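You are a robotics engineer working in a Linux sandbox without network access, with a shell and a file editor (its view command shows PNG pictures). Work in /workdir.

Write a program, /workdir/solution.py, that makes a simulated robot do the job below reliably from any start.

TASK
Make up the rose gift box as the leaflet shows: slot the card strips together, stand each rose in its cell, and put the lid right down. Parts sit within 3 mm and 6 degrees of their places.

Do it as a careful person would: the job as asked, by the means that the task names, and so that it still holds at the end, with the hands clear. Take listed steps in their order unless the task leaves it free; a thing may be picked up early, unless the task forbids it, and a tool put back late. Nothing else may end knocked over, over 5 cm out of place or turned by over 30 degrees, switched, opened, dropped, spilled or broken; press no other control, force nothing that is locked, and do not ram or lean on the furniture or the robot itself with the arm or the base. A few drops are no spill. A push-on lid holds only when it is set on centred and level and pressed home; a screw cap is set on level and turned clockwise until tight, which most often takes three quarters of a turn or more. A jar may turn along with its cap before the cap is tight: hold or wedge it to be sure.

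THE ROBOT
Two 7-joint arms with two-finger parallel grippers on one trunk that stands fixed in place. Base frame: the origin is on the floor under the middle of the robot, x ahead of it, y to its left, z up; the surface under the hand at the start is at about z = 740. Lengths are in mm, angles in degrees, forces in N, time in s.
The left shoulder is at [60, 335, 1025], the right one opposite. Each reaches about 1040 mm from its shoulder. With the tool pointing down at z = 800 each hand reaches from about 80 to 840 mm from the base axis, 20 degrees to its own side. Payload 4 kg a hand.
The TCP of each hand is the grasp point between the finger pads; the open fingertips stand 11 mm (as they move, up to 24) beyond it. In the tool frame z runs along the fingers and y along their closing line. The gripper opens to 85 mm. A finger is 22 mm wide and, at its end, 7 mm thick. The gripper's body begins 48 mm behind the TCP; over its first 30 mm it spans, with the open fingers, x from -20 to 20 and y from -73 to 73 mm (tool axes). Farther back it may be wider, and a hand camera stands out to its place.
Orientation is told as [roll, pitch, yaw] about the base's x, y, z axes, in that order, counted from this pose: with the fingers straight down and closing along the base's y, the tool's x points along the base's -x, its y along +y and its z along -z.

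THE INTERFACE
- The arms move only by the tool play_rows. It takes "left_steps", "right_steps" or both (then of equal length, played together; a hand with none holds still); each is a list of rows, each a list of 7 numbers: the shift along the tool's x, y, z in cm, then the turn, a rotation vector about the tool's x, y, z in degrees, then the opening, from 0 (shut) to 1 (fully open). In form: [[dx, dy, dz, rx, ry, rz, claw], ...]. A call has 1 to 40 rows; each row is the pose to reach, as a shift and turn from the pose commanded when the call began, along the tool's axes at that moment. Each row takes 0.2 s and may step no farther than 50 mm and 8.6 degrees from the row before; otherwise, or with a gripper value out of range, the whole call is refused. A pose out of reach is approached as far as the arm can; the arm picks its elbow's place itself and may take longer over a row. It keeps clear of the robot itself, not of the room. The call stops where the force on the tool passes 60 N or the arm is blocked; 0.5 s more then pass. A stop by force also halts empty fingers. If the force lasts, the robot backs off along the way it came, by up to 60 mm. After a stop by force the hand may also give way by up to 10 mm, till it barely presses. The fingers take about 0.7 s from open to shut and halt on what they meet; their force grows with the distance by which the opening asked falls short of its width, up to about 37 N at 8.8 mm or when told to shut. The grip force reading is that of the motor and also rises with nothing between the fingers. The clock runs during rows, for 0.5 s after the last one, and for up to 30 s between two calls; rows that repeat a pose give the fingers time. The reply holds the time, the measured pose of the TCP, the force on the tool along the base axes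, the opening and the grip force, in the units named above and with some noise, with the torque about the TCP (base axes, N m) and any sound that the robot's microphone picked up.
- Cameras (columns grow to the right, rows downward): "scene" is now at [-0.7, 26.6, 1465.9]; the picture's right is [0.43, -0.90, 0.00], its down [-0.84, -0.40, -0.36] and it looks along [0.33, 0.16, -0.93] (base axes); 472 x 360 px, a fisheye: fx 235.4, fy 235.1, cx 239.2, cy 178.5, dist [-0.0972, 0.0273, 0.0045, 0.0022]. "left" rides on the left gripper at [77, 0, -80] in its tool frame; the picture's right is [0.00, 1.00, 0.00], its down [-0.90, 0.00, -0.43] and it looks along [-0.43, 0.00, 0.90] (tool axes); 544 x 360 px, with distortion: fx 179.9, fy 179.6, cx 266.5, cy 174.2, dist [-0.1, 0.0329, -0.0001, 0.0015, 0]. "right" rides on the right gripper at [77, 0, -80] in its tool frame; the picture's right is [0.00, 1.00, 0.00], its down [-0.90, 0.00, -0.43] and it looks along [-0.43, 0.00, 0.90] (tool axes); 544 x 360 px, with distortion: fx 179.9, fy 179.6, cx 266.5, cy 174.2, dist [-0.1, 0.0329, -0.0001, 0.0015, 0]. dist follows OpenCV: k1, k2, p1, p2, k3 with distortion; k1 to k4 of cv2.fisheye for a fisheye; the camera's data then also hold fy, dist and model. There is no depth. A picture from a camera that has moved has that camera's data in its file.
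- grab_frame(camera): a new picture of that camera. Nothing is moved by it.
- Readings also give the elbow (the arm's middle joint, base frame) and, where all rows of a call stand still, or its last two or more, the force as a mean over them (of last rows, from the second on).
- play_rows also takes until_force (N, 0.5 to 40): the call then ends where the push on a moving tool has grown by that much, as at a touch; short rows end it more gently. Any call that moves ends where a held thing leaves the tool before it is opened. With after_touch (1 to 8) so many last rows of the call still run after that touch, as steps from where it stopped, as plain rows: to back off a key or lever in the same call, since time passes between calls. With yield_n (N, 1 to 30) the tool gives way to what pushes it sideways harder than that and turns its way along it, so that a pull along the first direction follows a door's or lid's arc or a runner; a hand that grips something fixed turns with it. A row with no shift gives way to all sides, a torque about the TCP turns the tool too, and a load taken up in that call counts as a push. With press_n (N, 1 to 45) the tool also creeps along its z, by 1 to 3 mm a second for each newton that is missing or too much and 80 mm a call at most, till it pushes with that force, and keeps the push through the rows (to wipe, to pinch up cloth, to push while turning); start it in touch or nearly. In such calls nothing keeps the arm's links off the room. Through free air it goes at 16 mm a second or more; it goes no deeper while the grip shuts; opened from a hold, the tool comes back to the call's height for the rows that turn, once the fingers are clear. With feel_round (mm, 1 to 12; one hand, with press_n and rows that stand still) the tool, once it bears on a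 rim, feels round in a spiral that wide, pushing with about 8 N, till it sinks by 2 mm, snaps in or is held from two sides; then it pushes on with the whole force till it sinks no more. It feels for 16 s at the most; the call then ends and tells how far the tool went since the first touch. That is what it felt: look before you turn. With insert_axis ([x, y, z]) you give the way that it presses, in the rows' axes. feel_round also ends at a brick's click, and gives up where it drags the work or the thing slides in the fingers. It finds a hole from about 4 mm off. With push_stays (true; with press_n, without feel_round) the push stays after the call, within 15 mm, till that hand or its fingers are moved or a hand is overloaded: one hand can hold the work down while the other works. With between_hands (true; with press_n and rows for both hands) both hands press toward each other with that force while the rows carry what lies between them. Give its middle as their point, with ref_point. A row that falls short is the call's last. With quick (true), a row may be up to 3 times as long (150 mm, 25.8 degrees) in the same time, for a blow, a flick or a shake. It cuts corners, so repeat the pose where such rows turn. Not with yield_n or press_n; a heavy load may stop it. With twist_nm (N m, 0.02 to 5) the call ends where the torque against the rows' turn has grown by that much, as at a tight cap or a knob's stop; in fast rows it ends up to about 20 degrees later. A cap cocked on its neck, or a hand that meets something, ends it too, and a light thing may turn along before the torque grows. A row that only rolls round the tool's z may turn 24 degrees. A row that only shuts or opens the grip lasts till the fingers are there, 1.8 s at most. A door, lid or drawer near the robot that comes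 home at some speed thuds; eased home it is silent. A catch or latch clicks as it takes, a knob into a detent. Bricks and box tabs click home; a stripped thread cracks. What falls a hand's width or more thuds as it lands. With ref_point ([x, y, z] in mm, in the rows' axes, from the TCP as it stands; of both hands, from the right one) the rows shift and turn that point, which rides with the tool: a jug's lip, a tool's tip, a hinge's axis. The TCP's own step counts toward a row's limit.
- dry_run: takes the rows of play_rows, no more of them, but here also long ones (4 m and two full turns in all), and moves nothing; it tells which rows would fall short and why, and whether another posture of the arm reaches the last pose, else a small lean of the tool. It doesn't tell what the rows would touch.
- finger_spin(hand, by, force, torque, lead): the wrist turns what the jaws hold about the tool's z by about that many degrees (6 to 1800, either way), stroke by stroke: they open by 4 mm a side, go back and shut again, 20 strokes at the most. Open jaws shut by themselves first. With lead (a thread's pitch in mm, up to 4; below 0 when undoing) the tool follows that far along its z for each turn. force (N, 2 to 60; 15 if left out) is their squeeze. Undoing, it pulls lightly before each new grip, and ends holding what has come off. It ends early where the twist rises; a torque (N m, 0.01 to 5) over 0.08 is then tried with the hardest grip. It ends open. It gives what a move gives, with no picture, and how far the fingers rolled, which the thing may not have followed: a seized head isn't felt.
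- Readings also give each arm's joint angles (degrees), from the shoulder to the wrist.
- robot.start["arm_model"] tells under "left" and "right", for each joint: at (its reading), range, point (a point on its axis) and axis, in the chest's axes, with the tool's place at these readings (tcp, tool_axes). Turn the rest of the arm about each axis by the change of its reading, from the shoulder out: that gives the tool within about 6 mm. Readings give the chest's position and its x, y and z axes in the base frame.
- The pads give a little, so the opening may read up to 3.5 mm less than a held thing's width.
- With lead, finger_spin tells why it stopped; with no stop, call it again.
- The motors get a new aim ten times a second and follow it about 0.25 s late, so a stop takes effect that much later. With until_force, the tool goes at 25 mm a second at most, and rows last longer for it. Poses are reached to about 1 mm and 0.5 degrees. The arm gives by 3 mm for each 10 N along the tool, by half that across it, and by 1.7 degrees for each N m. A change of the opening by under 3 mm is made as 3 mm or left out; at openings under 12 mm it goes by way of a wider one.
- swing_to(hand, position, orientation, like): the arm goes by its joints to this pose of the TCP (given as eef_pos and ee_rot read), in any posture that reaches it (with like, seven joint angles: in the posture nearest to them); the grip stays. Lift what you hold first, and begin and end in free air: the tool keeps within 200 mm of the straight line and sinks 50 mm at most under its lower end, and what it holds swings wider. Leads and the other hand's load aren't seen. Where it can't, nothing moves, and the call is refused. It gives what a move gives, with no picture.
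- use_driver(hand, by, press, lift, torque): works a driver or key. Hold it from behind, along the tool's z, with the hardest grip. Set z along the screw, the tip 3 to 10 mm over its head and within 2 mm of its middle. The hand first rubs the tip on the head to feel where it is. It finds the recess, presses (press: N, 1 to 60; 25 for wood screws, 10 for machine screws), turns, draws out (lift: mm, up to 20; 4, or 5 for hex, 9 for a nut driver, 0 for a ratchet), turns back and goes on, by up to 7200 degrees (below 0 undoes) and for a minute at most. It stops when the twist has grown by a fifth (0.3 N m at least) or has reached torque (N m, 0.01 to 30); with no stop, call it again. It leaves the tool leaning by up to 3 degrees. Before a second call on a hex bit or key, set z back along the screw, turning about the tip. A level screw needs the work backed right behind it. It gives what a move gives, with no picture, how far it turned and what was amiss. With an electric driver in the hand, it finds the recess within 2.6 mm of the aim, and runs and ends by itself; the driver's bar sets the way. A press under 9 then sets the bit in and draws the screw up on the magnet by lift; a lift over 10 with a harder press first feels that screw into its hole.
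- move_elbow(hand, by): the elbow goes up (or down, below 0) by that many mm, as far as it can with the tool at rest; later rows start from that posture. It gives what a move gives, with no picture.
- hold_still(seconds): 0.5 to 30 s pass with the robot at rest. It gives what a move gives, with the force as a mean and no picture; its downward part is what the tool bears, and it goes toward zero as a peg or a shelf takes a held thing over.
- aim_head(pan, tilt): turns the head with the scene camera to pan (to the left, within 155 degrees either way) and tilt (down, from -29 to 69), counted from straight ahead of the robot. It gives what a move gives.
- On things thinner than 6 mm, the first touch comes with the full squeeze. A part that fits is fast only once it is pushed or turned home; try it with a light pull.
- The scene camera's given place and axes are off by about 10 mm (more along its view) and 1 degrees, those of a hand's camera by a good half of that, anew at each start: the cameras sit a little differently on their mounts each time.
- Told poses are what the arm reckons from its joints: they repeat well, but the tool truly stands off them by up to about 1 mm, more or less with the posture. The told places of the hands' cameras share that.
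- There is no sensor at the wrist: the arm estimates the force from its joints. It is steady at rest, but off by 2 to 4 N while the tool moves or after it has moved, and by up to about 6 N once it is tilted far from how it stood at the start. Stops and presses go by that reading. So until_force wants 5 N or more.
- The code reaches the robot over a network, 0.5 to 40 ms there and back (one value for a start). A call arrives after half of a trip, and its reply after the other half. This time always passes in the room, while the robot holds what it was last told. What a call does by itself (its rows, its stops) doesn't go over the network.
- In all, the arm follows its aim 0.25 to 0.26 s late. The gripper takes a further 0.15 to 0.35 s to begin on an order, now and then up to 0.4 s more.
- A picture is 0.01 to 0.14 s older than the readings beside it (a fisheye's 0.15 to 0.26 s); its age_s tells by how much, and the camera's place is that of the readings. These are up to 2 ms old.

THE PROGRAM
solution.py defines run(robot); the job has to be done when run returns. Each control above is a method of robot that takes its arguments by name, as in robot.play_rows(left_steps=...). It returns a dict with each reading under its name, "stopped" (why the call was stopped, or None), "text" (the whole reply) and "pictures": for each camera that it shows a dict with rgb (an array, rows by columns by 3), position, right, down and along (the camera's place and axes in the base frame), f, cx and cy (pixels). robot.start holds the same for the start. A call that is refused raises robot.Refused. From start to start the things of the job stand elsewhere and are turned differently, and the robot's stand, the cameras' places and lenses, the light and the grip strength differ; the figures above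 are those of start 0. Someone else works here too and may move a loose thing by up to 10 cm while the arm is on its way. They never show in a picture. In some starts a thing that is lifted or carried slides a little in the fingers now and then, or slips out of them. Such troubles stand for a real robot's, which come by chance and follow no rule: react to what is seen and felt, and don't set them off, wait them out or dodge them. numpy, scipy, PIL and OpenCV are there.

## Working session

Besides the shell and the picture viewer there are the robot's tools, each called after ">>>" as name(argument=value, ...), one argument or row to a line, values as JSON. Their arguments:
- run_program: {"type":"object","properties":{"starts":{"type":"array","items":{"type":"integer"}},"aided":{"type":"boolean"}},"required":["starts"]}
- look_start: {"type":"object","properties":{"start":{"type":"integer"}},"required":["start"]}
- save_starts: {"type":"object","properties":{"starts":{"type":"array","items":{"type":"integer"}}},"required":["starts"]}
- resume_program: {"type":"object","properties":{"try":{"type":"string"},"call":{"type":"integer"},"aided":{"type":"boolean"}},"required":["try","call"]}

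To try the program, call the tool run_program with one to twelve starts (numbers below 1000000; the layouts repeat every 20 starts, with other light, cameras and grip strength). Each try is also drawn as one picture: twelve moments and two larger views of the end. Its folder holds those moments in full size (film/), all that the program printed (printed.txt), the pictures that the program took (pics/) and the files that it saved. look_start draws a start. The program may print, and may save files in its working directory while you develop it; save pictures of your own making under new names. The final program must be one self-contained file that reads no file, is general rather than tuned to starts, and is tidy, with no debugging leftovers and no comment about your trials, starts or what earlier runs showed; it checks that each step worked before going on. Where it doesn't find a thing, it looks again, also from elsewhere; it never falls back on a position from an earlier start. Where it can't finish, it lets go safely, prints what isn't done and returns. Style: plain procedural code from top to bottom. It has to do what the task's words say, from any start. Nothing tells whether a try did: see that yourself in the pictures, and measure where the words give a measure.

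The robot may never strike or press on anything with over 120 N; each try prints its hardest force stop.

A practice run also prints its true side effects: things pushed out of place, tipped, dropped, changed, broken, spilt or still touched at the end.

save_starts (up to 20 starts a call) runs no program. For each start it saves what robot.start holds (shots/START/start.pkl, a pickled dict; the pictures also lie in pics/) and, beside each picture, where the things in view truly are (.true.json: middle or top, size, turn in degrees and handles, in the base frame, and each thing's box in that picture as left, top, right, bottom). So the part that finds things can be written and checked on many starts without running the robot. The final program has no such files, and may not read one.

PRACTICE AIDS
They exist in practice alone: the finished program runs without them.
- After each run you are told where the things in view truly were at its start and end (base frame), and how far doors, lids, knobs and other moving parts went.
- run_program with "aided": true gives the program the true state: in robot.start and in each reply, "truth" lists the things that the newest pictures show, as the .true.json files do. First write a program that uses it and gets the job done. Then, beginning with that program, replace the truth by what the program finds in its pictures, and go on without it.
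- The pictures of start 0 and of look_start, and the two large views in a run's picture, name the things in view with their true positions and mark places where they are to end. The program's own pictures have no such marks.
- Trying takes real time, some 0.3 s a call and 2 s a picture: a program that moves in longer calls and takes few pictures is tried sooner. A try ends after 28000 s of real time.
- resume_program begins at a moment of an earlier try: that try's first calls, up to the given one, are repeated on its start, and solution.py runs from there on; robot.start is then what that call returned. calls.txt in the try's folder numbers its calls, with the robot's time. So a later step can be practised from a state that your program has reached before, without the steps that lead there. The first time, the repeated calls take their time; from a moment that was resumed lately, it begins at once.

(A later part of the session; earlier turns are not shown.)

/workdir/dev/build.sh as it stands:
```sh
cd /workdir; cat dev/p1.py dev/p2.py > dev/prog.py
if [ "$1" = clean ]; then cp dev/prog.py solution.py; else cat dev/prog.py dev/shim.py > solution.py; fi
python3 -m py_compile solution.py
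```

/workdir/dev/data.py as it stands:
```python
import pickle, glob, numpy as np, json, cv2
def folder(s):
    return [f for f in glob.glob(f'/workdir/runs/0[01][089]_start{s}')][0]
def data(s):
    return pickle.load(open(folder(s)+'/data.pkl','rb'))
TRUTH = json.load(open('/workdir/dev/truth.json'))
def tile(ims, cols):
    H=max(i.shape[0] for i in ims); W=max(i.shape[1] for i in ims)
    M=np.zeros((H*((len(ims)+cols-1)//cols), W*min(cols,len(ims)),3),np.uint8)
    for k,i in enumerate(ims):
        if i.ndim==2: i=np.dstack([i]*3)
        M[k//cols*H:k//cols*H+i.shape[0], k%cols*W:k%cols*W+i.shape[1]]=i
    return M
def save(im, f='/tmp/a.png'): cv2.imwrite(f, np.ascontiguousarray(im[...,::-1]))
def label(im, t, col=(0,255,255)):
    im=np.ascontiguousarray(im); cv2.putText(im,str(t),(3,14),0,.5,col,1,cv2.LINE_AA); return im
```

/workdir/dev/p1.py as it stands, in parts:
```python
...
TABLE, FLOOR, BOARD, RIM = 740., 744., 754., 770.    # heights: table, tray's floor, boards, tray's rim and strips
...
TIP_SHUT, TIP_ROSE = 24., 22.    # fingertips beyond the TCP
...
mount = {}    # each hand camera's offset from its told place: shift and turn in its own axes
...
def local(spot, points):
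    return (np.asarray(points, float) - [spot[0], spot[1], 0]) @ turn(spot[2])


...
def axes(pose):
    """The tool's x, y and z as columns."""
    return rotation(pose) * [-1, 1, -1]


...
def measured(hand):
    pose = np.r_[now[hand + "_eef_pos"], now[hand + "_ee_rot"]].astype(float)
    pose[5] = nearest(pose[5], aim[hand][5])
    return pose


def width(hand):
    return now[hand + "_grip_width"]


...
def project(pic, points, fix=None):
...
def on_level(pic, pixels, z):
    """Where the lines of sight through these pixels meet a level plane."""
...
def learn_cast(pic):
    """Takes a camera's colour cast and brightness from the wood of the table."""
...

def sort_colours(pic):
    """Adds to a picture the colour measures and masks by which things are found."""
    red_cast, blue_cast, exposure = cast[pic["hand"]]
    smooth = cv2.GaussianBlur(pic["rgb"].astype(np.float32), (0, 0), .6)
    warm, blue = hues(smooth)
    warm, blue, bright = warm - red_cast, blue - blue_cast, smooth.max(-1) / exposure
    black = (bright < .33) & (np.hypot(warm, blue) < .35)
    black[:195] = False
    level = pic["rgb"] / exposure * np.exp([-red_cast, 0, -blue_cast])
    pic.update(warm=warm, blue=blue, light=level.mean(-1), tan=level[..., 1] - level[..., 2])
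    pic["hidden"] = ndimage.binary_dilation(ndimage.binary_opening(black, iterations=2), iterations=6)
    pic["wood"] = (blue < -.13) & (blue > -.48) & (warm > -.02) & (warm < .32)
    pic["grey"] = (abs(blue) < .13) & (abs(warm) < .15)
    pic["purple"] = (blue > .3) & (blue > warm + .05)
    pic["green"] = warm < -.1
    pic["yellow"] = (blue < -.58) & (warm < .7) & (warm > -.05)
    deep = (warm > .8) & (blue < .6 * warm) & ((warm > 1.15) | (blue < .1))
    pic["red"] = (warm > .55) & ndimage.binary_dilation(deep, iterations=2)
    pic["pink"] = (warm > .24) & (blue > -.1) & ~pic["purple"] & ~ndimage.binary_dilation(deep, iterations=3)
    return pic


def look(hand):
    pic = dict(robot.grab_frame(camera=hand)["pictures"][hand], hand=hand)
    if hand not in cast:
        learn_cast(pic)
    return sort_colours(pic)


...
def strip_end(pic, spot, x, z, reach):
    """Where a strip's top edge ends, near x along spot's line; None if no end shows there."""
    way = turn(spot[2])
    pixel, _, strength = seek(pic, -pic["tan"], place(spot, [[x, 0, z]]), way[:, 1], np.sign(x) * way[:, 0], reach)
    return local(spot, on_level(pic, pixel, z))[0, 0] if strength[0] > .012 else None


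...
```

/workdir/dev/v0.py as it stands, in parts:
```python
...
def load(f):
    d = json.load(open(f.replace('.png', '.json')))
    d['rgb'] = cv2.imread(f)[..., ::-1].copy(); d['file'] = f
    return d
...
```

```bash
np.set_printoptions(suppress=True, linewidth=220, precision=1)
F=pickle.load(open('dev/fix.pkl','rb'))
for s in range(20):
    D=data(s); T=TRUTH[str(s)]; g=lambda n:[t for t in T if t['name']==n]
    for h in SIDE: mount[h]=F[s,h][:6]*(0 if (s,h)==(4,'right') else 1)
    S=[p for p in D if p['tag']=='survey']; learn_cast(S[2]); learn_cast(S[5])
    for p in D:
        if p['tag'] in ('survey','strip'): sort_colours(p)
    scene['tray']=F[s,'left'][6:9]
    scene['board']=b=spot_board(S[3:]); scene['leaflet']=l=spot_leaflet(S[3:]); t=g('gift rose board')[0]
    R=spot_roses(S[3:]); tr=np.array([r['centre'] for r in g('rolled rose')])
    out=[]
    for p,t2 in zip([p for p in D if p['tag']=='strip'],[t for t in T if 'card strip' in t['name'] and 'board' not in t['name']]):
        t2=min([t for t in T if 'card strip' in t['name'] and 'board' not in t['name']],key=lambda t:np.linalg.norm(t['centre'][:2]-p['pose'][:2]))
        sp=np.r_[t2['centre'][:2],t2['yaw']%180]; L=t2['size'][0]; f=fit_strip(p,sp+[2,-3,2],L)
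        out.append(None if f is None else np.r_[local(sp,[*f[:2],0])[:2],f[2]-sp[2],strip_end(p,f,L/2,RIM,4)-L/2])
    print(s,b[:2]-t['centre'][:2],(b[2]-t['yaw']+90)%180-90,'leaf',l,[(r['colour'][0],round(r['score'],2),int(np.linalg.norm(tr[:,:2]-r['centre'][:2],axis=1).min())) for r in R],*out)
E
time python3 dev/c8.py | sed 's/np.float64//g'
```

```text
0 [2. 0.] -90.0 leaf [824.2 120.  -10. ] [('r', (1.0), 3), ('r', (1.0), 4), ('y', (1.0), 2), ('y', (1.0), 2), ('p', (1.0), 5), ('p', (1.0), 3)] [-1.1 -0.7  0.5  0.5] None None
1 [2. 0.] -90.0 leaf [903.3  46.4  12. ] [('r', (1.0), 3), ('y', (1.0), 1), ('y', (1.0), 4), ('p', (1.0), 2), ('p', (1.0), 2), ('r', (1.0), 8)] [-0.4  0.3 -0.   0.2] [-1.   1.3 -0.2  0.5] [-0.1  0.9 -0.1  0.6]
2 [-3. -2.] 89.0 leaf [770.2 -14.4   8. ] [('r', (1.0), 6), ('p', (1.0), 5), ('y', (1.0), 3), ('y', (0.99), 1), ('p', (0.87), 8), ('r', (0.81), 8)] [-1.1 -1.7  0.3  0.5] [-0.6 -1.1  0.3  1.3] None
3 [-1. -2.] 89.0 leaf [787.3  -9.3   6. ] [('r', (1.0), 2), ('y', (1.0), 3), ('y', (1.0), 5), ('p', (1.0), 3), ('r', (0.96), 2), ('p', (0.85), 5)] [-0.1  0.5 -0.3  1. ] [-0.7 -0.3 -0.5  1.1] [-0.5  0.4 -0.5  0.7]
4 [0. 3.] -90.0 leaf [855.2  95.5   4. ] [('r', (1.0), 5), ('y', (1.0), 2), ('p', (1.0), 1), ('y', (1.0), 11), ('r', (0.98), 4), ('p', (0.8), 4)] [-0.6 -0.7  0.4 -0.5] None None
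5 [-2.  1.] 89.0 leaf [667.9 -30.2  -2. ] [('r', (1.0), 6), ('p', (1.0), 8), ('p', (1.0), 3), ('y', (0.99), 10), ('y', (0.99), 1), ('r', (0.87), 5)] [-1.1  1.3  0.7  2.6] [-1.1  0.2  0.6  2.8] None
6 [1. 0.] 89.0 leaf [664.   -6.9   4. ] [('r', (1.0), 5), ('r', (1.0), 4), ('y', (1.0), 7), ('y', (1.0), 3), ('p', (1.0), 6), ('p', (0.97), 10)] [-1.5 -0.5 -0.1  1.9] [-1.3 -0.3 -0.3  2.1] [-2.3 -0.6 -0.3  1.9]
7 [2. 0.] -90.0 leaf [810.9 110.8   4. ] [('r', (1.0), 4), ('r', (1.0), 5), ('y', (1.0), 3), ('y', (1.0), 3), ('p', (1.0), 2), ('p', (1.0), 2)] [-1.3 -0.2  0.4  0.3] None None
8 [-5. -2.] -87.0 leaf [775.9 -10.8   4. ] [('r', (1.0), 12), ('y', (1.0), 9), ('y', (1.0), 5), ('p', (1.0), 8), ('p', (1.0), 6), ('r', (0.95), 4)] [ 1.1 -0.6 -0.3 -1.3] [ 0.1 -0.3 -0.4  0.3] [ 0.1 -0.7 -0.4  0.3]
9 [ 0. -1.] -89.0 leaf [858.1 -56.9  16. ] [('r', (1.0), 2), ('r', (1.0), 0), ('y', (1.0), 1), ('y', (1.0), 1), ('p', (1.0), 4), ('p', (1.0), 2)] [-0.7  1.1  0.5  1.1] None None
10 [1. 0.] -89.0 leaf [857.3  50.4 -10. ] [('r', (1.0), 2), ('r', (1.0), 4), ('y', (1.0), 2), ('y', (1.0), 1), ('p', (1.0), 4), ('p', (1.0), 2)] [-1.  -0.6  0.2  0.4] None [-1.5 -0.8  0.1  1.8]
11 [0. 0.] 89.0 leaf [817.2  22.5 -10. ] [('r', (1.0), 3), ('p', (1.0), 4), ('p', (1.0), 1), ('r', (0.99), 2), ('y', (0.98), 5), ('y', (0.97), 5)] [-1.1  0.6 -0.2  1.6] None None
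12 [1. 0.] -90.0 leaf [855.  21.  -4.] [('r', (1.0), 4), ('r', (1.0), 1), ('y', (1.0), 2), ('y', (1.0), 2), ('p', (1.0), 2), ('p', (1.0), 4)] [-0.   0.7 -0.2  0.8] [-0.2  0.9 -0.2  0.5] [-0.1  0.7 -0.1  1.2]
13 [-2. -2.] -90.0 leaf [ 635.3 -133.1    6. ] [('r', (1.0), 7), ('y', (1.0), 6), ('y', (1.0), 1), ('p', (1.0), 1), ('p', (1.0), 5), ('r', (0.94), 8)] [-0.  -0.5  0.1  0.2] None None
14 [-1. -4.] -89.0 leaf [696.5 -40.8   6. ] [('r', (1.0), 6), ('r', (1.0), 5), ('y', (1.0), 1), ('y', (1.0), 5), ('p', (1.0), 9), ('p', (1.0), 6)] [0.1 1.2 0.4 0.7] [-1.   0.9  0.4  0.8] [-1.1  0.7  0.4  0.5]
15 [-1. -1.] -89.0 leaf [683.  -49.7  12. ] [('r', (1.0), 8), ('p', (1.0), 2), ('p', (1.0), 6), ('y', (1.0), 9), ('y', (0.99), 10), ('r', (0.9), 5)] [-0.8 -0.6  0.3  1.3] None None
16 [ 1. -3.] -88.0 leaf [631.8  67.    0. ] [('r', (1.0), 9), ('y', (1.0), 3), ('y', (1.0), 3), ('p', (1.0), 10), ('p', (1.0), 5), ('r', (0.99), 6)] [-0.8 -0.   0.1  0.8] None [-0.5 -0.9  0.   1.4]
17 [ 1. -1.] -90.0 leaf [734.2 -11.9 -18. ] [('r', (1.0), 6), ('r', (1.0), 1), ('y', (1.0), 2), ('y', (1.0), 3), ('p', (1.0), 3), ('p', (0.95), 10)] [-0.6 -0.  -0.2  0.7] None None
18 [ 2. -1.] -90.0 leaf [846.1 -13.6 -18. ] [('r', (1.0), 3), ('r', (1.0), 3), ('y', (1.0), 4), ('y', (1.0), 2), ('p', (1.0), 5), ('p', (1.0), 2)] [ 0.6 -0.9  0.7 -1.3] [ 0.5 -1.3  0.9 -0.5] [ 0.7 -1.5  0.5 -0.5]
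19 [-1. -2.] -88.0 leaf [730.   62.8   2. ] [('r', (1.0), 5), ('r', (1.0), 3), ('y', (1.0), 3), ('y', (1.0), 2), ('p', (1.0), 7), ('p', (1.0), 6)] [-0.3 -0.5  0.2  1.7] [-0.7 -0.7 -0.2  2.2] [-0.8 -0.6  0.1  2.5]
real	0m16.066s
user	0m15.493s
sys	0m0.439s
```

```bash
cd /workdir && cat > dev/c9.py <<'E'
import sys; sys.path.insert(0,'dev')
from data import *; import prog; from prog import *
np.set_printoptions(suppress=True, linewidth=220, precision=1)
F=pickle.load(open('dev/fix.pkl','rb'))
ims=[]
for s in (0,4,9,13):
    D=data(s); T=TRUTH[str(s)]; mount['left']=F[s,'left'][:6]
    S=[p for p in D if p['tag']=='survey']; learn_cast(S[2])
    p=[p for p in D if p['tag']=='strip'][1]; sort_colours(p)
    t2=min([t for t in T if 'card strip' in t['name'] and 'board' not in t['name']],key=lambda t:np.linalg.norm(t['centre'][:2]-p['pose'][:2]))
    sp=np.r_[t2['centre'][:2],t2['yaw']%180]; L=t2['size'][0]
    print(s,strip_end(p,sp,-L/2,RIM,14),strip_end(p,sp,L/2,RIM,4))
    im=p['rgb'].copy(); im[p['hidden']]=im[p['hidden']]//2+np.array([0,0,120],np.uint8)
    ims.append(cv2.resize(im[::-1,::-1][100:300,215:345],None,fx=3,fy=3))
save(tile(ims,4))
E
python3 dev/c9.py
```

```text
0 -51.43450578339679 51.39033496410335
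4 -52.41414460621119 49.52966394670642
9 -51.46261930216482 51.50691292076232
13 -52.158315223218544 50.562834817242816
```

View /tmp/a.png

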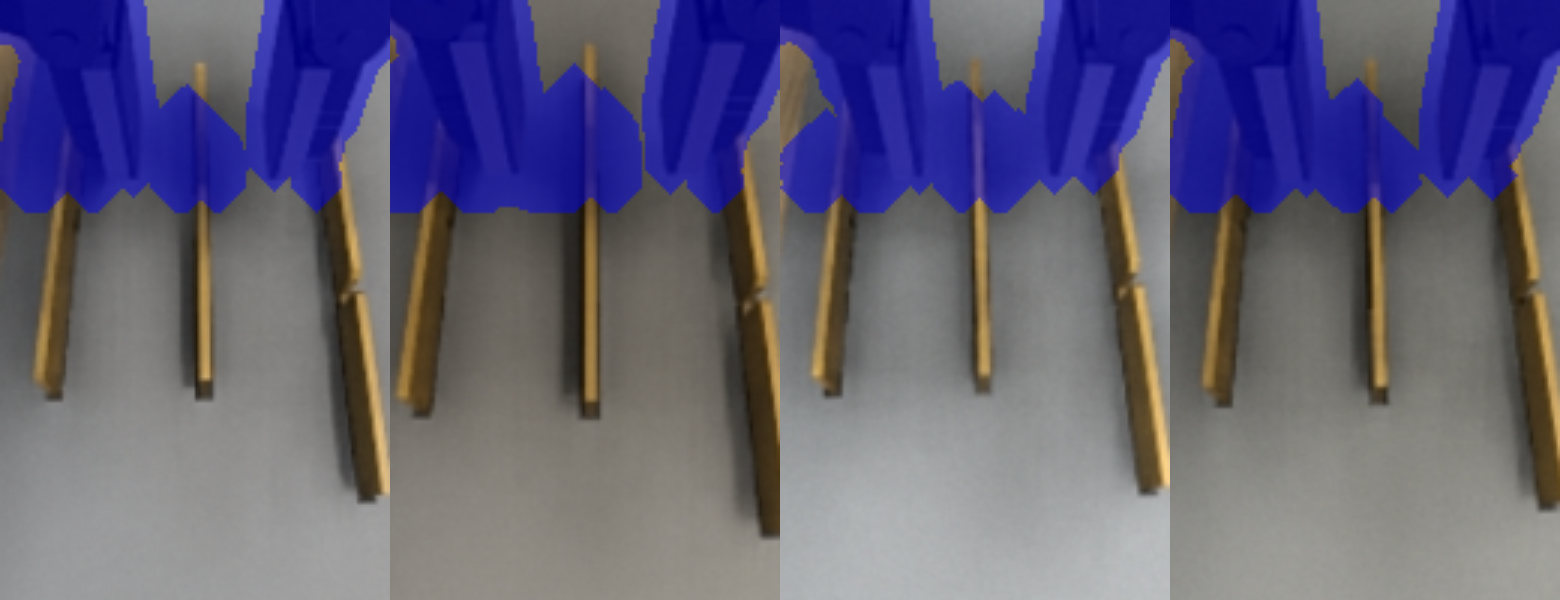

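```bash
cd /workdir && python3 - <<'E'
s=open('dev/p1.py').read()
s=s.replace('''    warm, blue, bright = warm - red_cast, blue - blue_cast, smooth.max(-1) / exposure
    black = (bright < .33) & (np.hypot(warm, blue) < .35)
    black[:195] = False
''','''    warm, blue = warm - red_cast, blue - blue_cast
''')
s=s.replace('''    pic["hidden"] = ndimage.binary_dilation(ndimage.binary_opening(black, iterations=2), iterations=6)
''','''    pic["hidden"] = gripper_mask(pic)
''')
s=s.replace('''def sort_colours(pic):''','''def gripper_mask(pic):
    """The pixels that the hand itself hides; with a wide margin till the camera's true place is known."""
    half, tip = pic["width"] / 2, TIP_SHUT - 13 * (pic["width"] / 85) ** 2.6
    parts = [[(x, y, z) for x in (-37, 37) for y in (-50, 50) for z in (-62, -90)]]
    for side in (-1, 1):
        finger = ((11, half, tip), (11, half + 8, tip), (11, half + 15, tip - 16), (11, half, tip - 40))
        links = ((20, half + 1, tip - 40), (14, half + 29, tip - 42), (14, 75, -68), (20, 6, -70))
        parts += [[(x * way, side * y, z) for x, y, z in part for way in (-1, 1)] for part in (finger, links)]
    mask = np.zeros(pic["rgb"].shape[:2], np.uint8)
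    for part in parts:
        pixels = project(pic, pic["pose"][:3] + np.array(part) @ axes(pic["pose"]).T)
        cv2.fillConvexPoly(mask, cv2.convexHull(np.clip(pixels, -2000, 2000).astype(np.int32)), 1)
    return ndimage.distance_transform_edt(mask == 0) < (4 if mount[pic["hand"]].any() else 16)


def sort_colours(pic):''')
s=s.replace('''["pictures"][hand], hand=hand)''','''["pictures"][hand], hand=hand, pose=measured(hand), width=width(hand))''')
s=s.replace('''    return local(spot, on_level(pic, pixel, z))[0, 0] if strength[0] > .012 else None''','''    return local(spot, on_level(pic, pixel, z))[0, 0] - .5 * np.sign(x) if strength[0] > .012 else None''')
open('dev/p1.py','w').write(s)
E
sh dev/build.sh; cat > dev/c9.py <<'E'
import sys; sys.path.insert(0,'dev')
from data import *; import prog; from prog import *
F=pickle.load(open('dev/fix.pkl','rb'))
ims=[]
for s,tag,k in ((0,'strip',1),(2,'strip',0),(16,'strip',0),(2,'cal',1),(13,'cal',2),(18,'cal',0)):
    D=data(s); mount['left']=F[s,'left'][:6]
    S=[p for p in D if p['tag']=='survey']; learn_cast(S[2])
    p=[p for p in D if p['tag']==tag][k]; sort_colours(p)
    im=(255*(p['rgb']/255.)**.6).astype(np.uint8); im[p['hidden']&~ndimage.binary_erosion(p['hidden'])]=(0,255,255)
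    ims.append(cv2.resize(im[::-1,::-1][:200,50:500],None,fx=1.4,fy=1.4))
save(tile(ims,3))
E
python3 dev/c9.py
```

```text
(no output)
```

View /tmp/a.png

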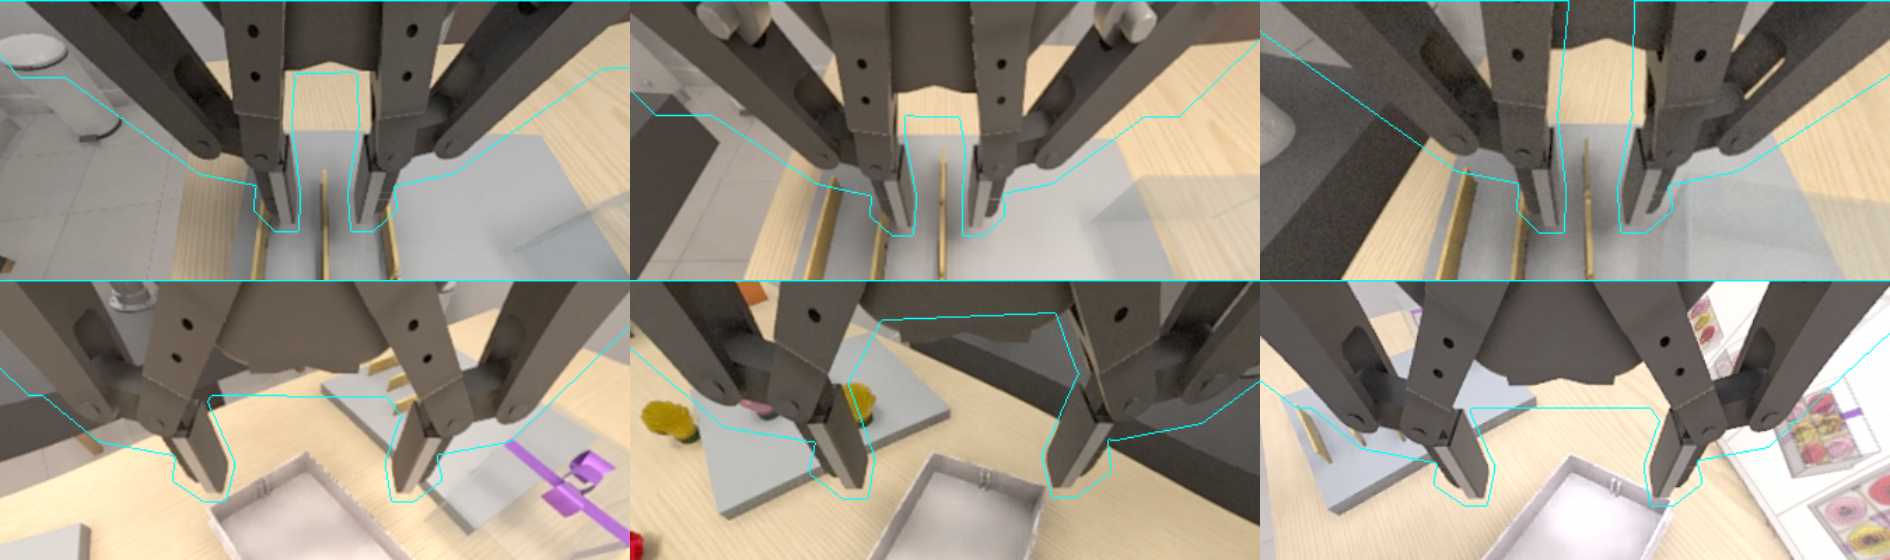

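```bash
cd /workdir && sed -i 's/for x in (-37, 37) for y in (-50, 50) for z in (-62, -90)/for x in (-20, 20) for y in (-45, 45) for z in (-48, -70)/' dev/p1.py && sh dev/build.sh
```

```text
(no output)
```

>>> run_program(
  starts=[10],
  aided=true,
)

```text
start 10: the program ran to its end; ended at 59 s after 37 calls; force stops 0; side effects: none; picture: runs/011_start10/film.png
truly, at the start (base frame, mm): gift tray middle [593.0, 21.0, 755.0], turned 97.0 degrees; long card strip middle [553.0, 319.0, 757.0], turned -88.0 degrees; short card strip middle [513.0, 317.0, 757.0], turned -88.0 degrees; short card strip middle [473.0, 316.0, 757.0], turned -88.0 degrees; rolled rose middle [615.0, -120.0, 760.0], turned 79.0 degrees; rolled rose middle [512.0, -173.0, 774.0], turned 175.0 degrees; rolled rose middle [643.0, -259.0, 774.0], turned -91.0 degrees; rolled rose middle [553.0, -418.0, 760.0], turned -124.0 degrees; rolled rose middle [643.0, -335.0, 774.0], turned -91.0 degrees; rolled rose middle [566.0, -268.0, 774.0], turned -90.0 degrees; clear lid middle [717.0, 358.0, 786.0], turned 76.0 degrees; gift rose board middle [593.0, -258.0, 747.0], turned -91.0 degrees; card strip board middle [583.0, 320.0, 747.0], turned -88.0 degrees
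truly, at the end (base frame, mm): gift tray middle [593.0, 21.0, 755.0], turned 97.0 degrees; long card strip middle [563.0, 248.0, 767.0], turned -87.0 degrees; short card strip middle [513.0, 317.0, 757.0], turned -88.0 degrees; short card strip middle [473.0, 316.0, 757.0], turned -88.0 degrees; rolled rose middle [615.0, -120.0, 760.0], turned 79.0 degrees; rolled rose middle [512.0, -173.0, 774.0], turned 175.0 degrees; rolled rose middle [643.0, -259.0, 774.0], turned -91.0 degrees; rolled rose middle [553.0, -418.0, 760.0], turned -124.0 degrees; rolled rose middle [643.0, -335.0, 774.0], turned -91.0 degrees; rolled rose middle [566.0, -268.0, 774.0], turned -90.0 degrees; clear lid middle [717.0, 358.0, 786.0], turned 76.0 degrees; gift rose board middle [593.0, -258.0, 747.0], turned -91.0 degrees; card strip board middle [583.0, 320.0, 747.0], turned -88.0 degrees; gift box leaflet middle [945.0, 40.0, 873.0], turned -100.0 degrees; satin petal box middle [460.0, -655.0, 755.0], turned -91.0 degrees; hair clip box middle [560.0, -655.0, 756.0], turned -90.0 degrees
not done: a card strip has slipped out of the hand
```

```bash
cd /workdir && ls runs/011_start10 && cut -c1-230 runs/011_start10/log.txt | tail -32; tail -8 runs/011_start10/calls.txt | cut -c1-200
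```

```text
calls.txt
data.pkl
film
film.png
log.txt
pics
printed.txt
solution.py
    pic 6 call 17
   spot_tray -> [596.0, 23.0, -81.0]
      18 l [596.6, 23.0, 950.0, 0.0, 0.0, 239.2] e [0.4, 0.7, 0.4, -0.1, 0.0, -0.1] F [0.8, 1.6, -1.6] w 85.3 
      19 l [400.0, 380.0, 1030.0, 0.0, 0.0, 239.2] e [0.5, -0.4, -0.5, -0.2, 0.0, -0.1] F [0.9, 2.1, -0.5] w 85.3 
== slot_strip 155.0 0 0 t 38.8 calls 20
      21 l [500.0, 330.0, 1030.0, 0.0, 0.0, 90.0] e [0.2, 0.7, -0.2, -0.1, -0.1, 0.0] F [0.2, 1.1, 0.2] w 85.3 
    pic 7 call 22
   spot_strip -> [553.0, 317.5, 93.0]
      23 l [552.3, 331.5, 880.0, 0.0, 0.0, 93.0] e [-0.1, 0.0, 0.0, 0.0, 0.1, -0.2] F [0.1, 0.3, -0.1] w 30.3 
      24 l [552.3, 331.5, 835.0, 0.0, 0.0, 93.0] e [-0.4, 0.6, 0.3, -0.1, 0.1, -0.3] F [-0.6, 0.6, -1.2] w 30.3 
    pic 8 call 25
   strip_end -> -75.7
   strip_end -> 76.8
   fit_strip -> [553.2, 319.3, 91.8]
      26 l [553.0, 327.3, 805.0, 0.0, 0.0, 91.8] e [-0.3, 0.7, -0.6, -0.1, 0.2, 0.1] F [-0.1, 0.9, -0.8] w 20.4 
      27 l [553.0, 327.3, 783.0, 0.0, 0.0, 91.8] e [0.0, 0.8, 0.4, -0.1, 0.2, 0.1] F [-0.3, 1.3, -0.1] w 20.4 
      28 l [553.0, 327.3, 783.0, 0.0, 0.0, 91.8] e [-0.1, 0.8, 0.4, -0.1, 0.2, 0.1] F [-0.5, 1.3, -0.2] w 2.4 
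      29 l [553.0, 327.3, 803.0, 0.0, 0.0, 91.8] e [0.0, 0.5, 0.5, -0.1, 0.2, 0.1] F [0.0, 0.1, -1.3] w 2.4 
      30 l [553.0, 327.3, 866.0, 0.0, 0.0, 91.8] e [-0.3, 0.4, 0.3, -0.1, 0.2, 0.1] F [-0.1, 1.3, -1.5] w 2.4 
      31 l [594.2, 13.5, 866.0, 0.0, 0.0, 96.5] e [-20.4, 156.0, -0.8, 0.0, -0.2, -2.6] F [0.0, 1.0, -1.5] w 0.0 MISS J [11, 41, -11, 82, 9, 58, 62] stopped in row 5 (left hand): the held thing left the tool; the comman
    pic 9 call 32
   spot_tray -> None
   fit_tray -> None
      33 l [573.8, 169.5, 950.0, 0.0, -0.2, 93.9] e [-0.1, 0.4, 0.6, -0.1, 0.2, 0.0] F [0.0, 2.1, -1.2] w 0.0 
      34 l [553.4, 20.4, 1030.0, 0.0, 0.0, 90.0] e [-0.5, 0.4, 0.2, -0.1, 0.1, 0.2] F [-0.4, 0.1, 0.2] w 0.0 
    pic 10 call 35
   spot_tray -> [593.4, 17.4, -84.0]
      36 l [594.1, 10.5, 866.0, 0.0, 0.0, 96.0] e [0.4, 0.9, 0.2, -0.1, -0.1, 0.2] F [0.0, 0.9, -0.1] w 0.0 
    pic 11 call 37
   spot_tray -> [593.4, 17.4, -84.0]
   fit_tray -> [593.6, 20.7, -83.5]
end {'left': [0.5, 3.8, 2.7, 0.1, -0.4, 1.1], 'right': [0.0, 0.0, 0.0, 0.0, 0.0, 0.0]} {'tray': [593.6, 20.7, -83.5]} calls 37 pics 12
30 52.5 s play_rows
31 53.9 s play_rows
32 53.9 s grab_frame
33 55.3 s play_rows
34 57.2 s play_rows
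35 57.2 s grab_frame
36 59.1 s play_rows
37 59.1 s grab_frame
```

View /workdir/runs/011_start10/film.png

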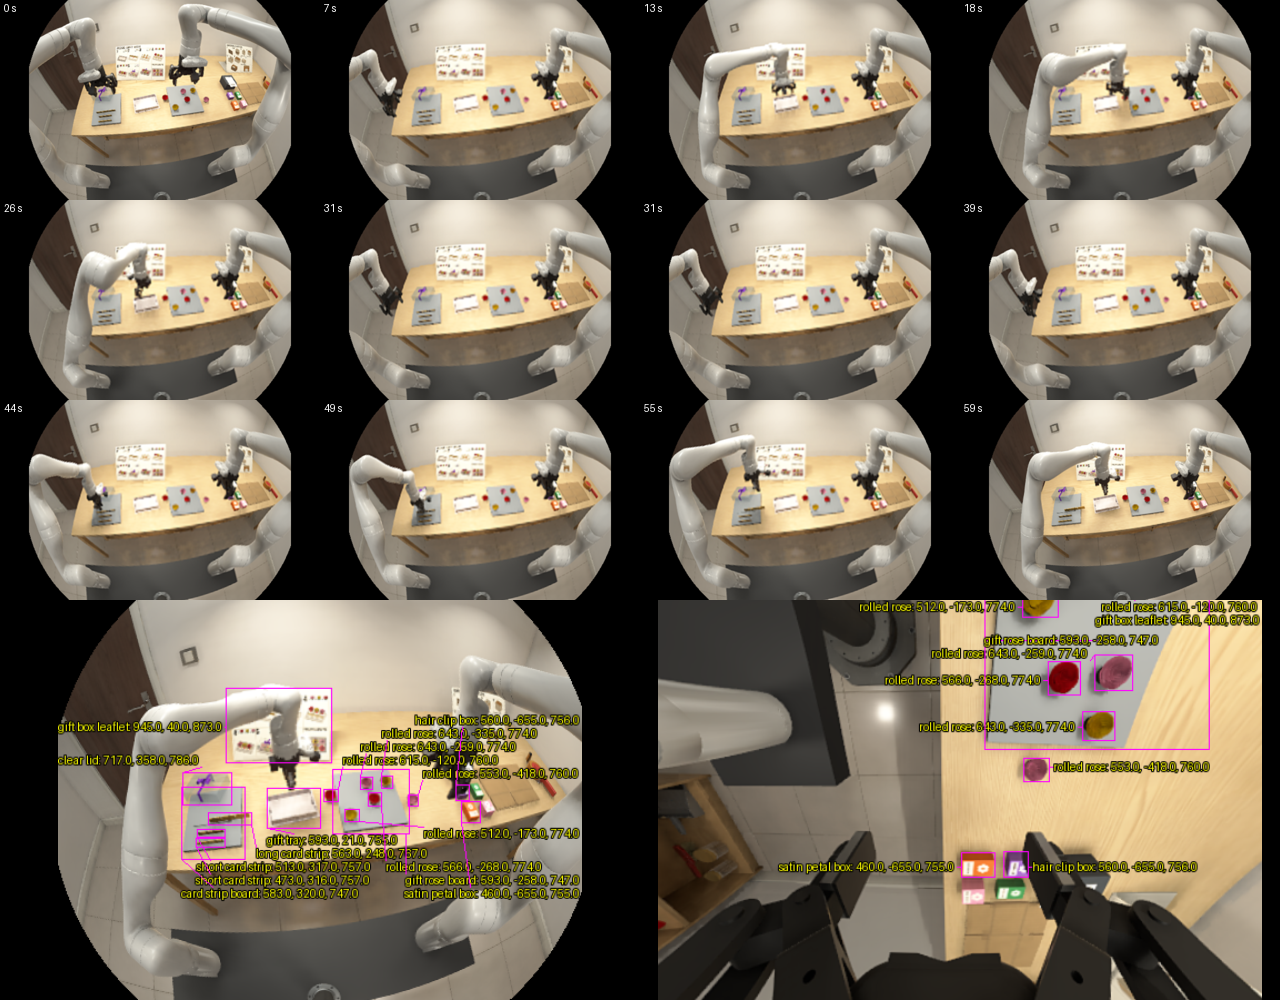

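>>> run_program(
  starts=[9,2],
  aided=true,
)

```text
start 9: the program ran to its end; ended at 497 s after 327 calls; force stops 0; side effects: gift lid is still touched; picture: runs/012_start9/film.png
truly, at the start (base frame, mm): gift tray middle [635.0, -11.0, 755.0], turned -81.0 degrees; long card strip middle [587.0, 281.0, 757.0], turned -85.0 degrees; short card strip middle [548.0, 277.0, 757.0], turned -85.0 degrees; short card strip middle [508.0, 273.0, 757.0], turned -85.0 degrees; rolled rose middle [641.0, -227.0, 774.0], turned -2.0 degrees; rolled rose middle [543.0, -186.0, 760.0], turned -72.0 degrees; rolled rose middle [675.0, -309.0, 774.0], turned -85.0 degrees; rolled rose middle [589.0, -412.0, 774.0], turned 13.0 degrees; rolled rose middle [682.0, -385.0, 774.0], turned -85.0 degrees; rolled rose middle [576.0, -318.0, 774.0], turned -85.0 degrees; clear lid middle [688.0, 358.0, 789.0], turned 123.0 degrees; card strip board middle [617.0, 283.0, 747.0], turned -85.0 degrees; gift rose board middle [626.0, -313.0, 747.0], turned -85.0 degrees
truly, at the end (base frame, mm): gift tray middle [631.0, -8.0, 755.0], turned -81.0 degrees; long card strip middle [632.0, -8.0, 757.0], turned -81.0 degrees; short card strip middle [628.0, 18.0, 757.0], turned -172.0 degrees; short card strip middle [635.0, -33.0, 757.0], turned -172.0 degrees; rolled rose middle [613.0, -63.0, 764.0], turned 76.0 degrees; rolled rose middle [654.0, -4.0, 764.0], turned 3.0 degrees; rolled rose middle [597.0, 44.0, 764.0], turned 3.0 degrees; rolled rose middle [661.0, -56.0, 764.0], turned 113.0 degrees; rolled rose middle [605.0, -12.0, 764.0], turned 8.0 degrees; rolled rose middle [646.0, 52.0, 764.0], turned 6.0 degrees; clear lid middle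 [660.0, -28.0, 829.0], turned -171.0 degrees; gift box leaflet middle [943.0, -27.0, 873.0], turned -74.0 degrees; gift rose board middle [626.0, -313.0, 747.0], turned -85.0 degrees; card strip board middle [617.0, 283.0, 747.0], turned -84.0 degrees; satin petal box middle [510.0, -705.0, 755.0], turned -91.0 degrees
not done: the lid doesn't go down

start 2: the program ran to its end; ended at 679 s after 447 calls; force stops 0; side effects: none; picture: runs/012_start2/film.png
truly, at the start (base frame, mm): gift tray middle [570.0, 1.0, 755.0], turned -176.0 degrees; long card strip middle [478.0, 252.0, 757.0], turned -90.0 degrees; short card strip middle [438.0, 252.0, 757.0], turned -90.0 degrees; short card strip middle [398.0, 252.0, 757.0], turned -90.0 degrees; rolled rose middle [632.0, -140.0, 760.0], turned 99.0 degrees; rolled rose middle [530.0, -245.0, 774.0], turned -7.0 degrees; rolled rose middle [551.0, -339.0, 774.0], turned -13.0 degrees; rolled rose middle [442.0, -477.0, 760.0], turned -58.0 degrees; rolled rose middle [646.0, -449.0, 760.0], turned 55.0 degrees; rolled rose middle [477.0, -301.0, 774.0], turned -103.0 degrees; clear lid middle [654.0, 191.0, 785.0], turned 97.0 degrees; card strip board middle [508.0, 252.0, 747.0], turned -90.0 degrees; gift rose board middle [525.0, -312.0, 747.0], turned -103.0 degrees; gift box leaflet middle [862.0, -2.0, 873.0], turned -82.0 degrees
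truly, at the end (base frame, mm): gift tray middle [569.0, 0.0, 755.0], turned -176.0 degrees; long card strip middle [570.0, 0.0, 757.0], turned -176.0 degrees; short card strip middle [543.0, -2.0, 757.0], turned -86.0 degrees; short card strip middle [596.0, 1.0, 757.0], turned -86.0 degrees; rolled rose middle [624.0, -23.0, 764.0], turned -109.0 degrees; rolled rose middle [567.0, 26.0, 764.0], turned -22.0 degrees; rolled rose middle [619.0, 31.0, 764.0], turned -18.0 degrees; rolled rose middle [520.0, -30.0, 764.0], turned -39.0 degrees; rolled rose middle [571.0, -25.0, 764.0], turned 92.0 degrees; rolled rose middle [515.0, 22.0, 764.0], turned -114.0 degrees; clear lid middle [570.0, 0.0, 779.0], turned -175.0 degrees; gift rose board middle [525.0, -312.0, 747.0], turned -104.0 degrees; card strip board middle [508.0, 252.0, 747.0], turned -90.0 degrees; satin petal box middle [410.0, -705.0, 755.0], turned -91.0 degrees; hair clip box middle [510.0, -705.0, 756.0], turned -90.0 degrees
done
```

```bash
cd /workdir; sed -n '/== put_lid/,$p' runs/012_start9/log.txt | cut -c1-210 | head -48; grep -h MISS runs/012_start*/log.txt | cut -c1-220
```

```text
== put_lid t 414.1 calls 280
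      281 l [580.0, 300.0, 1030.0, 0.0, 0.0, 90.0] e [0.3, -0.7, -0.3, -0.1, 0.0, -0.2] F [-0.6, 0.9, -1.2] w 13.9 
    pic 68 call 282
   spot_lid -> [693.0, 361.0, 123.0]
      283 l [639.7, 326.4, 876.1, 0.0, 0.0, 33.0] e [0.5, -0.5, 0.1, 0.0, -0.1, 0.1] F [-0.8, -0.5, -1.5] w 84.7 
    pic 69 call 284
      285 l [690.9, 364.2, 873.4, 0.0, 0.0, 123.0] e [0.1, -0.3, -0.2, 0.1, 0.1, 0.1] F [-0.5, 0.8, -2.9] w 84.7 
    pic 70 call 286
   fit_lid -> [686.6, 357.4, 803.7, -0.3, 0.3, 122.9]
      287 l [686.2, 357.5, 858.7, -0.3, 0.3, 122.9] e [-0.2, -0.8, -0.1, -0.2, 0.1, 0.2] F [-0.2, 0.5, -1.6] w 36.4 
      288 l [686.4, 357.4, 830.7, -0.3, 0.3, 122.9] e [-0.4, -0.5, -0.6, -0.1, 0.1, 0.2] F [-1.5, 1.1, -1.5] w 36.4 
      289 l [686.4, 357.4, 830.7, -0.3, 0.3, 122.9] e [0.3, -0.4, 0.3, -0.1, 0.1, 0.1] F [-2.1, -1.3, 1.6] w 18.0 
      290 l [686.4, 357.4, 890.7, -0.3, 0.3, 122.9] e [-0.5, 0.5, -1.0, -0.1, 0.1, 0.2] F [0.2, 0.3, -3.4] w 18.0 
      291 l [637.5, -37.3, 906.6, 0.0, 0.0, 98.6] e [-0.1, 0.1, 0.3, 0.1, -0.1, 0.2] F [-0.7, 0.3, -2.9] w 18.0 
    pic 71 call 292 clear lid[637.0, -37.0, 865.0] y99.0 t1
   spot_tray -> [609.5, -47.3, -171.0]
   fit_tray -> [604.4, -42.7, -171.0]
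   fit_lid -> [635.6, -37.0, 879.2, -1.8, -0.1, 97.1]
      293 l [604.3, -45.4, 881.0, 1.9, -0.1, 10.7] e [-0.7, 0.5, -1.1, -0.1, -0.0, 0.0] F [-0.9, 0.6, -1.9] w 18.0 
      294 l [604.3, -45.4, 866.0, 1.9, -0.1, 10.7] e [-0.4, -0.1, -0.1, -0.1, -0.0, 0.0] F [-1.0, 0.9, -1.9] w 18.0 
      295 l [604.3, -45.4, 818.0, 1.9, -0.1, 10.7] e [0.6, -0.5, 26.6, 0.2, -0.0, 0.0] F [-0.2, -0.4, 0.3] w 17.7 MISS J [28, 62, -23, 44, 22, 78, 125] stopped in row 15 (left hand): the force on the tool chang
      296 l [604.3, -45.4, 818.0, 1.9, -0.1, 10.7] e [0.6, -0.5, 26.1, 0.1, -0.1, 0.0] F [0.3, -1.6, 0.3] w 18.0 MISS J [28, 62, -23, 44, 22, 78, 125] stopped in row 6 (left hand): the force on the tool changed
      297 l [604.3, -45.4, 871.0, 1.9, -0.1, 10.7] e [-0.1, 0.8, -0.6, -0.3, 0.1, 0.0] F [-1.0, 0.7, -2.6] w 18.0 
      298 l [604.3, -45.4, 880.0, 1.9, -0.1, 10.7] e [-0.5, 1.0, -0.6, -0.3, 0.1, 0.0] F [-1.7, 1.2, -2.5] w 18.0 
      299 l [578.4, -46.8, 906.6, 0.0, 0.0, 9.0] e [-0.6, 1.2, -0.2, -0.5, 0.1, 0.0] F [-1.2, -0.1, -2.5] w 18.0 
    pic 72 call 300 clear lid[579.0, -46.0, 865.0] y9.0 t3
   spot_tray -> [616.4, -9.7, -258.0]
   fit_tray -> None
      301 l [578.4, -46.8, 950.0, 0.0, 0.0, 9.0] e [-0.9, 0.7, -0.2, -0.4, 0.1, 0.0] F [-1.7, 0.5, -2.9] w 18.0 
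      302 l [564.4, -42.7, 1030.0, 0.0, 0.0, 90.0] e [-0.5, 0.8, -0.5, 0.1, 0.2, 0.0] F [-1.3, 0.9, -2.2] w 18.0 
    pic 73 call 303 clear lid[564.0, -41.0, 988.0] y90.0 t3
   spot_tray -> [631.4, -15.7, -261.0]
      304 l [635.5, -41.7, 906.6, 0.0, 0.0, 99.0] e [-0.6, 0.6, -1.5, 0.0, 0.1, -0.1] F [-1.1, 1.1, -2.7] w 18.0 
    pic 74 call 305 clear lid[635.0, -40.0, 864.0] y99.0 t3
   spot_tray -> [610.4, -48.7, -351.0]
   fit_tray -> [611.4, -39.7, -351.3]
   fit_lid -> [632.5, -40.8, 878.2, -2.1, 0.2, 96.6]
      306 l [611.5, -36.2, 880.1, 2.1, -0.1, 191.0] e [-0.3, 0.6, -0.9, 0.2, -0.2, 0.1] F [-0.8, 0.9, -1.3] w 18.0 
      307 l [611.5, -36.2, 865.1, 2.1, -0.1, 191.0] e [-0.2, 0.6, -0.3, 0.2, -0.1, 0.0] F [-1.3, 0.9, -2.1] w 18.0 
      308 l [611.5, -36.2, 817.1, 2.1, -0.1, 191.0] e [-0.7, -0.8, 29.5, -0.0, 0.2, -0.2] F [-0.3, -1.2, -0.5] w 18.0 MISS J [35, 57, 6, 50, -6, 71, -41] stopped in row 14 (left hand): the force on the tool cha
      309 l [611.5, -36.2, 817.1, 2.1, -0.1, 191.0] e [0.2, 0.5, 29.3, 0.1, 0.0, -0.2] F [-1.2, -0.8, -0.8] w 18.0 MISS J [35, 57, 5, 50, -7, 71, -40] stopped in row 5 (left hand): the force on the tool changed
      310 l [611.5, -36.2, 870.1, 2.1, -0.1, 191.0] e [-1.3, 0.9, -1.1, -0.0, -0.3, 0.2] F [-0.7, 0.9, -2.5] w 18.0 
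      311 l [611.5, -36.2, 880.0, 2.1, -0.1, 191.0] e [-0.5, 0.5, -0.3, 0.1, -0.1, 0.2] F [-0.9, 1.9, -1.6] w 18.0 
      313 l [585.4, -43.6, 906.6, 0.0, 0.0, 8.7] e [-0.8, 0.6, 0.2, 0.0, 0.0, 0.2] F [0.0, 1.9, -2.6] w 18.0 
    pic 75 call 314 clear lid[585.0, -44.0, 865.0] y8.0 t2
   spot_tray -> [617.4, -9.7, -441.0]
   fit_tray -> [619.5, -9.9, -441.2]
   fit_lid -> [584.9, -44.3, 880.1, -0.8, 0.1, 9.5]
      72 l [593.9, 33.3, 782.0, 0.0, 0.0, 93.9] e [0.1, -0.3, 12.2, -0.1, -0.1, 0.2] F [-0.9, 1.0, 1.2] w 2.3 MISS J [23, 56, -12, 67, 12, 59, 50] stopped in row 14 (left hand): the force on the tool changed by as muc
      416 l [463.8, 196.9, 816.9, 0.3, -0.1, 0.1] e [0.1, 0.5, 14.0, 0.0, 0.1, 0.2] F [-0.4, 0.7, 0.4] w 17.6 MISS J [-3, 36, -31, 107, 27, 44, 137] stopped in row 19 (left hand): the force on the tool changed by as muc
      417 l [463.8, 196.9, 816.9, 0.3, -0.1, 0.1] e [0.0, 0.6, 13.5, -0.2, 0.1, 0.2] F [-0.5, -1.6, 2.5] w 17.6 MISS J [-3, 36, -31, 107, 27, 44, 137] stopped in row 4 (left hand): the force on the tool changed by as muc
      425 l [554.5, 302.1, 817.3, 0.4, -0.1, 179.9] e [0.9, -0.6, 13.2, -0.3, 0.2, -0.1] F [0.2, 1.8, 2.3] w 17.6 MISS J [10, 39, 10, 94, -9, 48, 5] stopped in row 22 (left hand): the force on the tool changed by as muc
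      426 l [554.5, 302.1, 817.3, 0.4, -0.1, 179.9] e [0.9, -0.7, 13.3, -0.3, 0.3, -0.1] F [-0.1, 1.3, 2.4] w 17.6 MISS J [10, 39, 10, 94, -9, 48, 5] stopped in row 4 (left hand): the force on the tool changed by as much
      433 l [550.4, 201.8, 817.4, -2.2, -0.3, 178.1] e [0.1, 0.1, 14.0, 0.3, -0.1, -0.3] F [-0.4, -0.2, 0.0] w 17.6 MISS J [22, 40, 10, 90, -6, 50, -8] stopped in row 21 (left hand): the force on the tool changed by as m
      434 l [550.4, 201.8, 817.4, -2.2, -0.3, 178.1] e [0.4, -0.2, 13.5, 0.3, 0.1, -0.2] F [-0.9, -0.4, -0.4] w 18.0 MISS J [22, 40, 10, 91, -6, 50, -8] stopped in row 5 (left hand): the force on the tool changed by as m
      441 l [569.4, -0.2, 816.8, -1.1, -0.2, 184.6] e [0.7, -0.4, 4.0, -0.2, -0.1, 0.1] F [-0.8, 1.8, 2.5] w 18.0 MISS J [38, 53, 10, 65, -8, 63, -33] stopped in row 24 (left hand): the force on the tool changed by as mu
      295 l [604.3, -45.4, 818.0, 1.9, -0.1, 10.7] e [0.6, -0.5, 26.6, 0.2, -0.0, 0.0] F [-0.2, -0.4, 0.3] w 17.7 MISS J [28, 62, -23, 44, 22, 78, 125] stopped in row 15 (left hand): the force on the tool changed by as m
      296 l [604.3, -45.4, 818.0, 1.9, -0.1, 10.7] e [0.6, -0.5, 26.1, 0.1, -0.1, 0.0] F [0.3, -1.6, 0.3] w 18.0 MISS J [28, 62, -23, 44, 22, 78, 125] stopped in row 6 (left hand): the force on the tool changed by as muc
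      308 l [611.5, -36.2, 817.1, 2.1, -0.1, 191.0] e [-0.7, -0.8, 29.5, -0.0, 0.2, -0.2] F [-0.3, -1.2, -0.5] w 18.0 MISS J [35, 57, 6, 50, -6, 71, -41] stopped in row 14 (left hand): the force on the tool changed by as
      309 l [611.5, -36.2, 817.1, 2.1, -0.1, 191.0] e [0.2, 0.5, 29.3, 0.1, 0.0, -0.2] F [-1.2, -0.8, -0.8] w 18.0 MISS J [35, 57, 5, 50, -7, 71, -40] stopped in row 5 (left hand): the force on the tool changed by as muc
      317 l [618.5, -10.1, 817.0, 0.8, -0.1, 98.3] e [-0.5, 0.4, 26.9, -0.2, 0.2, 0.0] F [-1.9, 1.5, 0.8] w 18.0 MISS J [27, 58, -12, 50, 10, 73, 46] stopped in row 15 (left hand): the force on the tool changed by as muc
      318 l [618.5, -10.1, 817.0, 0.8, -0.1, 98.3] e [-0.1, -0.3, 26.2, -0.3, 0.2, 0.0] F [-1.5, 0.6, -0.3] w 18.0 MISS J [27, 59, -12, 50, 10, 73, 46] stopped in row 5 (left hand): the force on the tool changed by as mu
      325 l [660.3, -27.3, 817.2, 4.0, -0.2, 189.8] e [-0.0, 0.3, 29.2, -0.3, -0.2, 0.2] F [-1.5, 1.9, -0.1] w 18.0 MISS J [30, 64, 1, 36, -4, 78, -38] stopped in row 14 (left hand): the force on the tool changed by as m
      326 l [660.3, -27.3, 817.2, 4.0, -0.2, 189.8] e [0.1, -0.2, 28.0, -0.2, 0.0, 0.1] F [-0.8, 1.4, 0.5] w 18.0 MISS J [30, 64, 1, 37, -4, 77, -38] stopped in row 6 (left hand): the force on the tool changed by as much
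```

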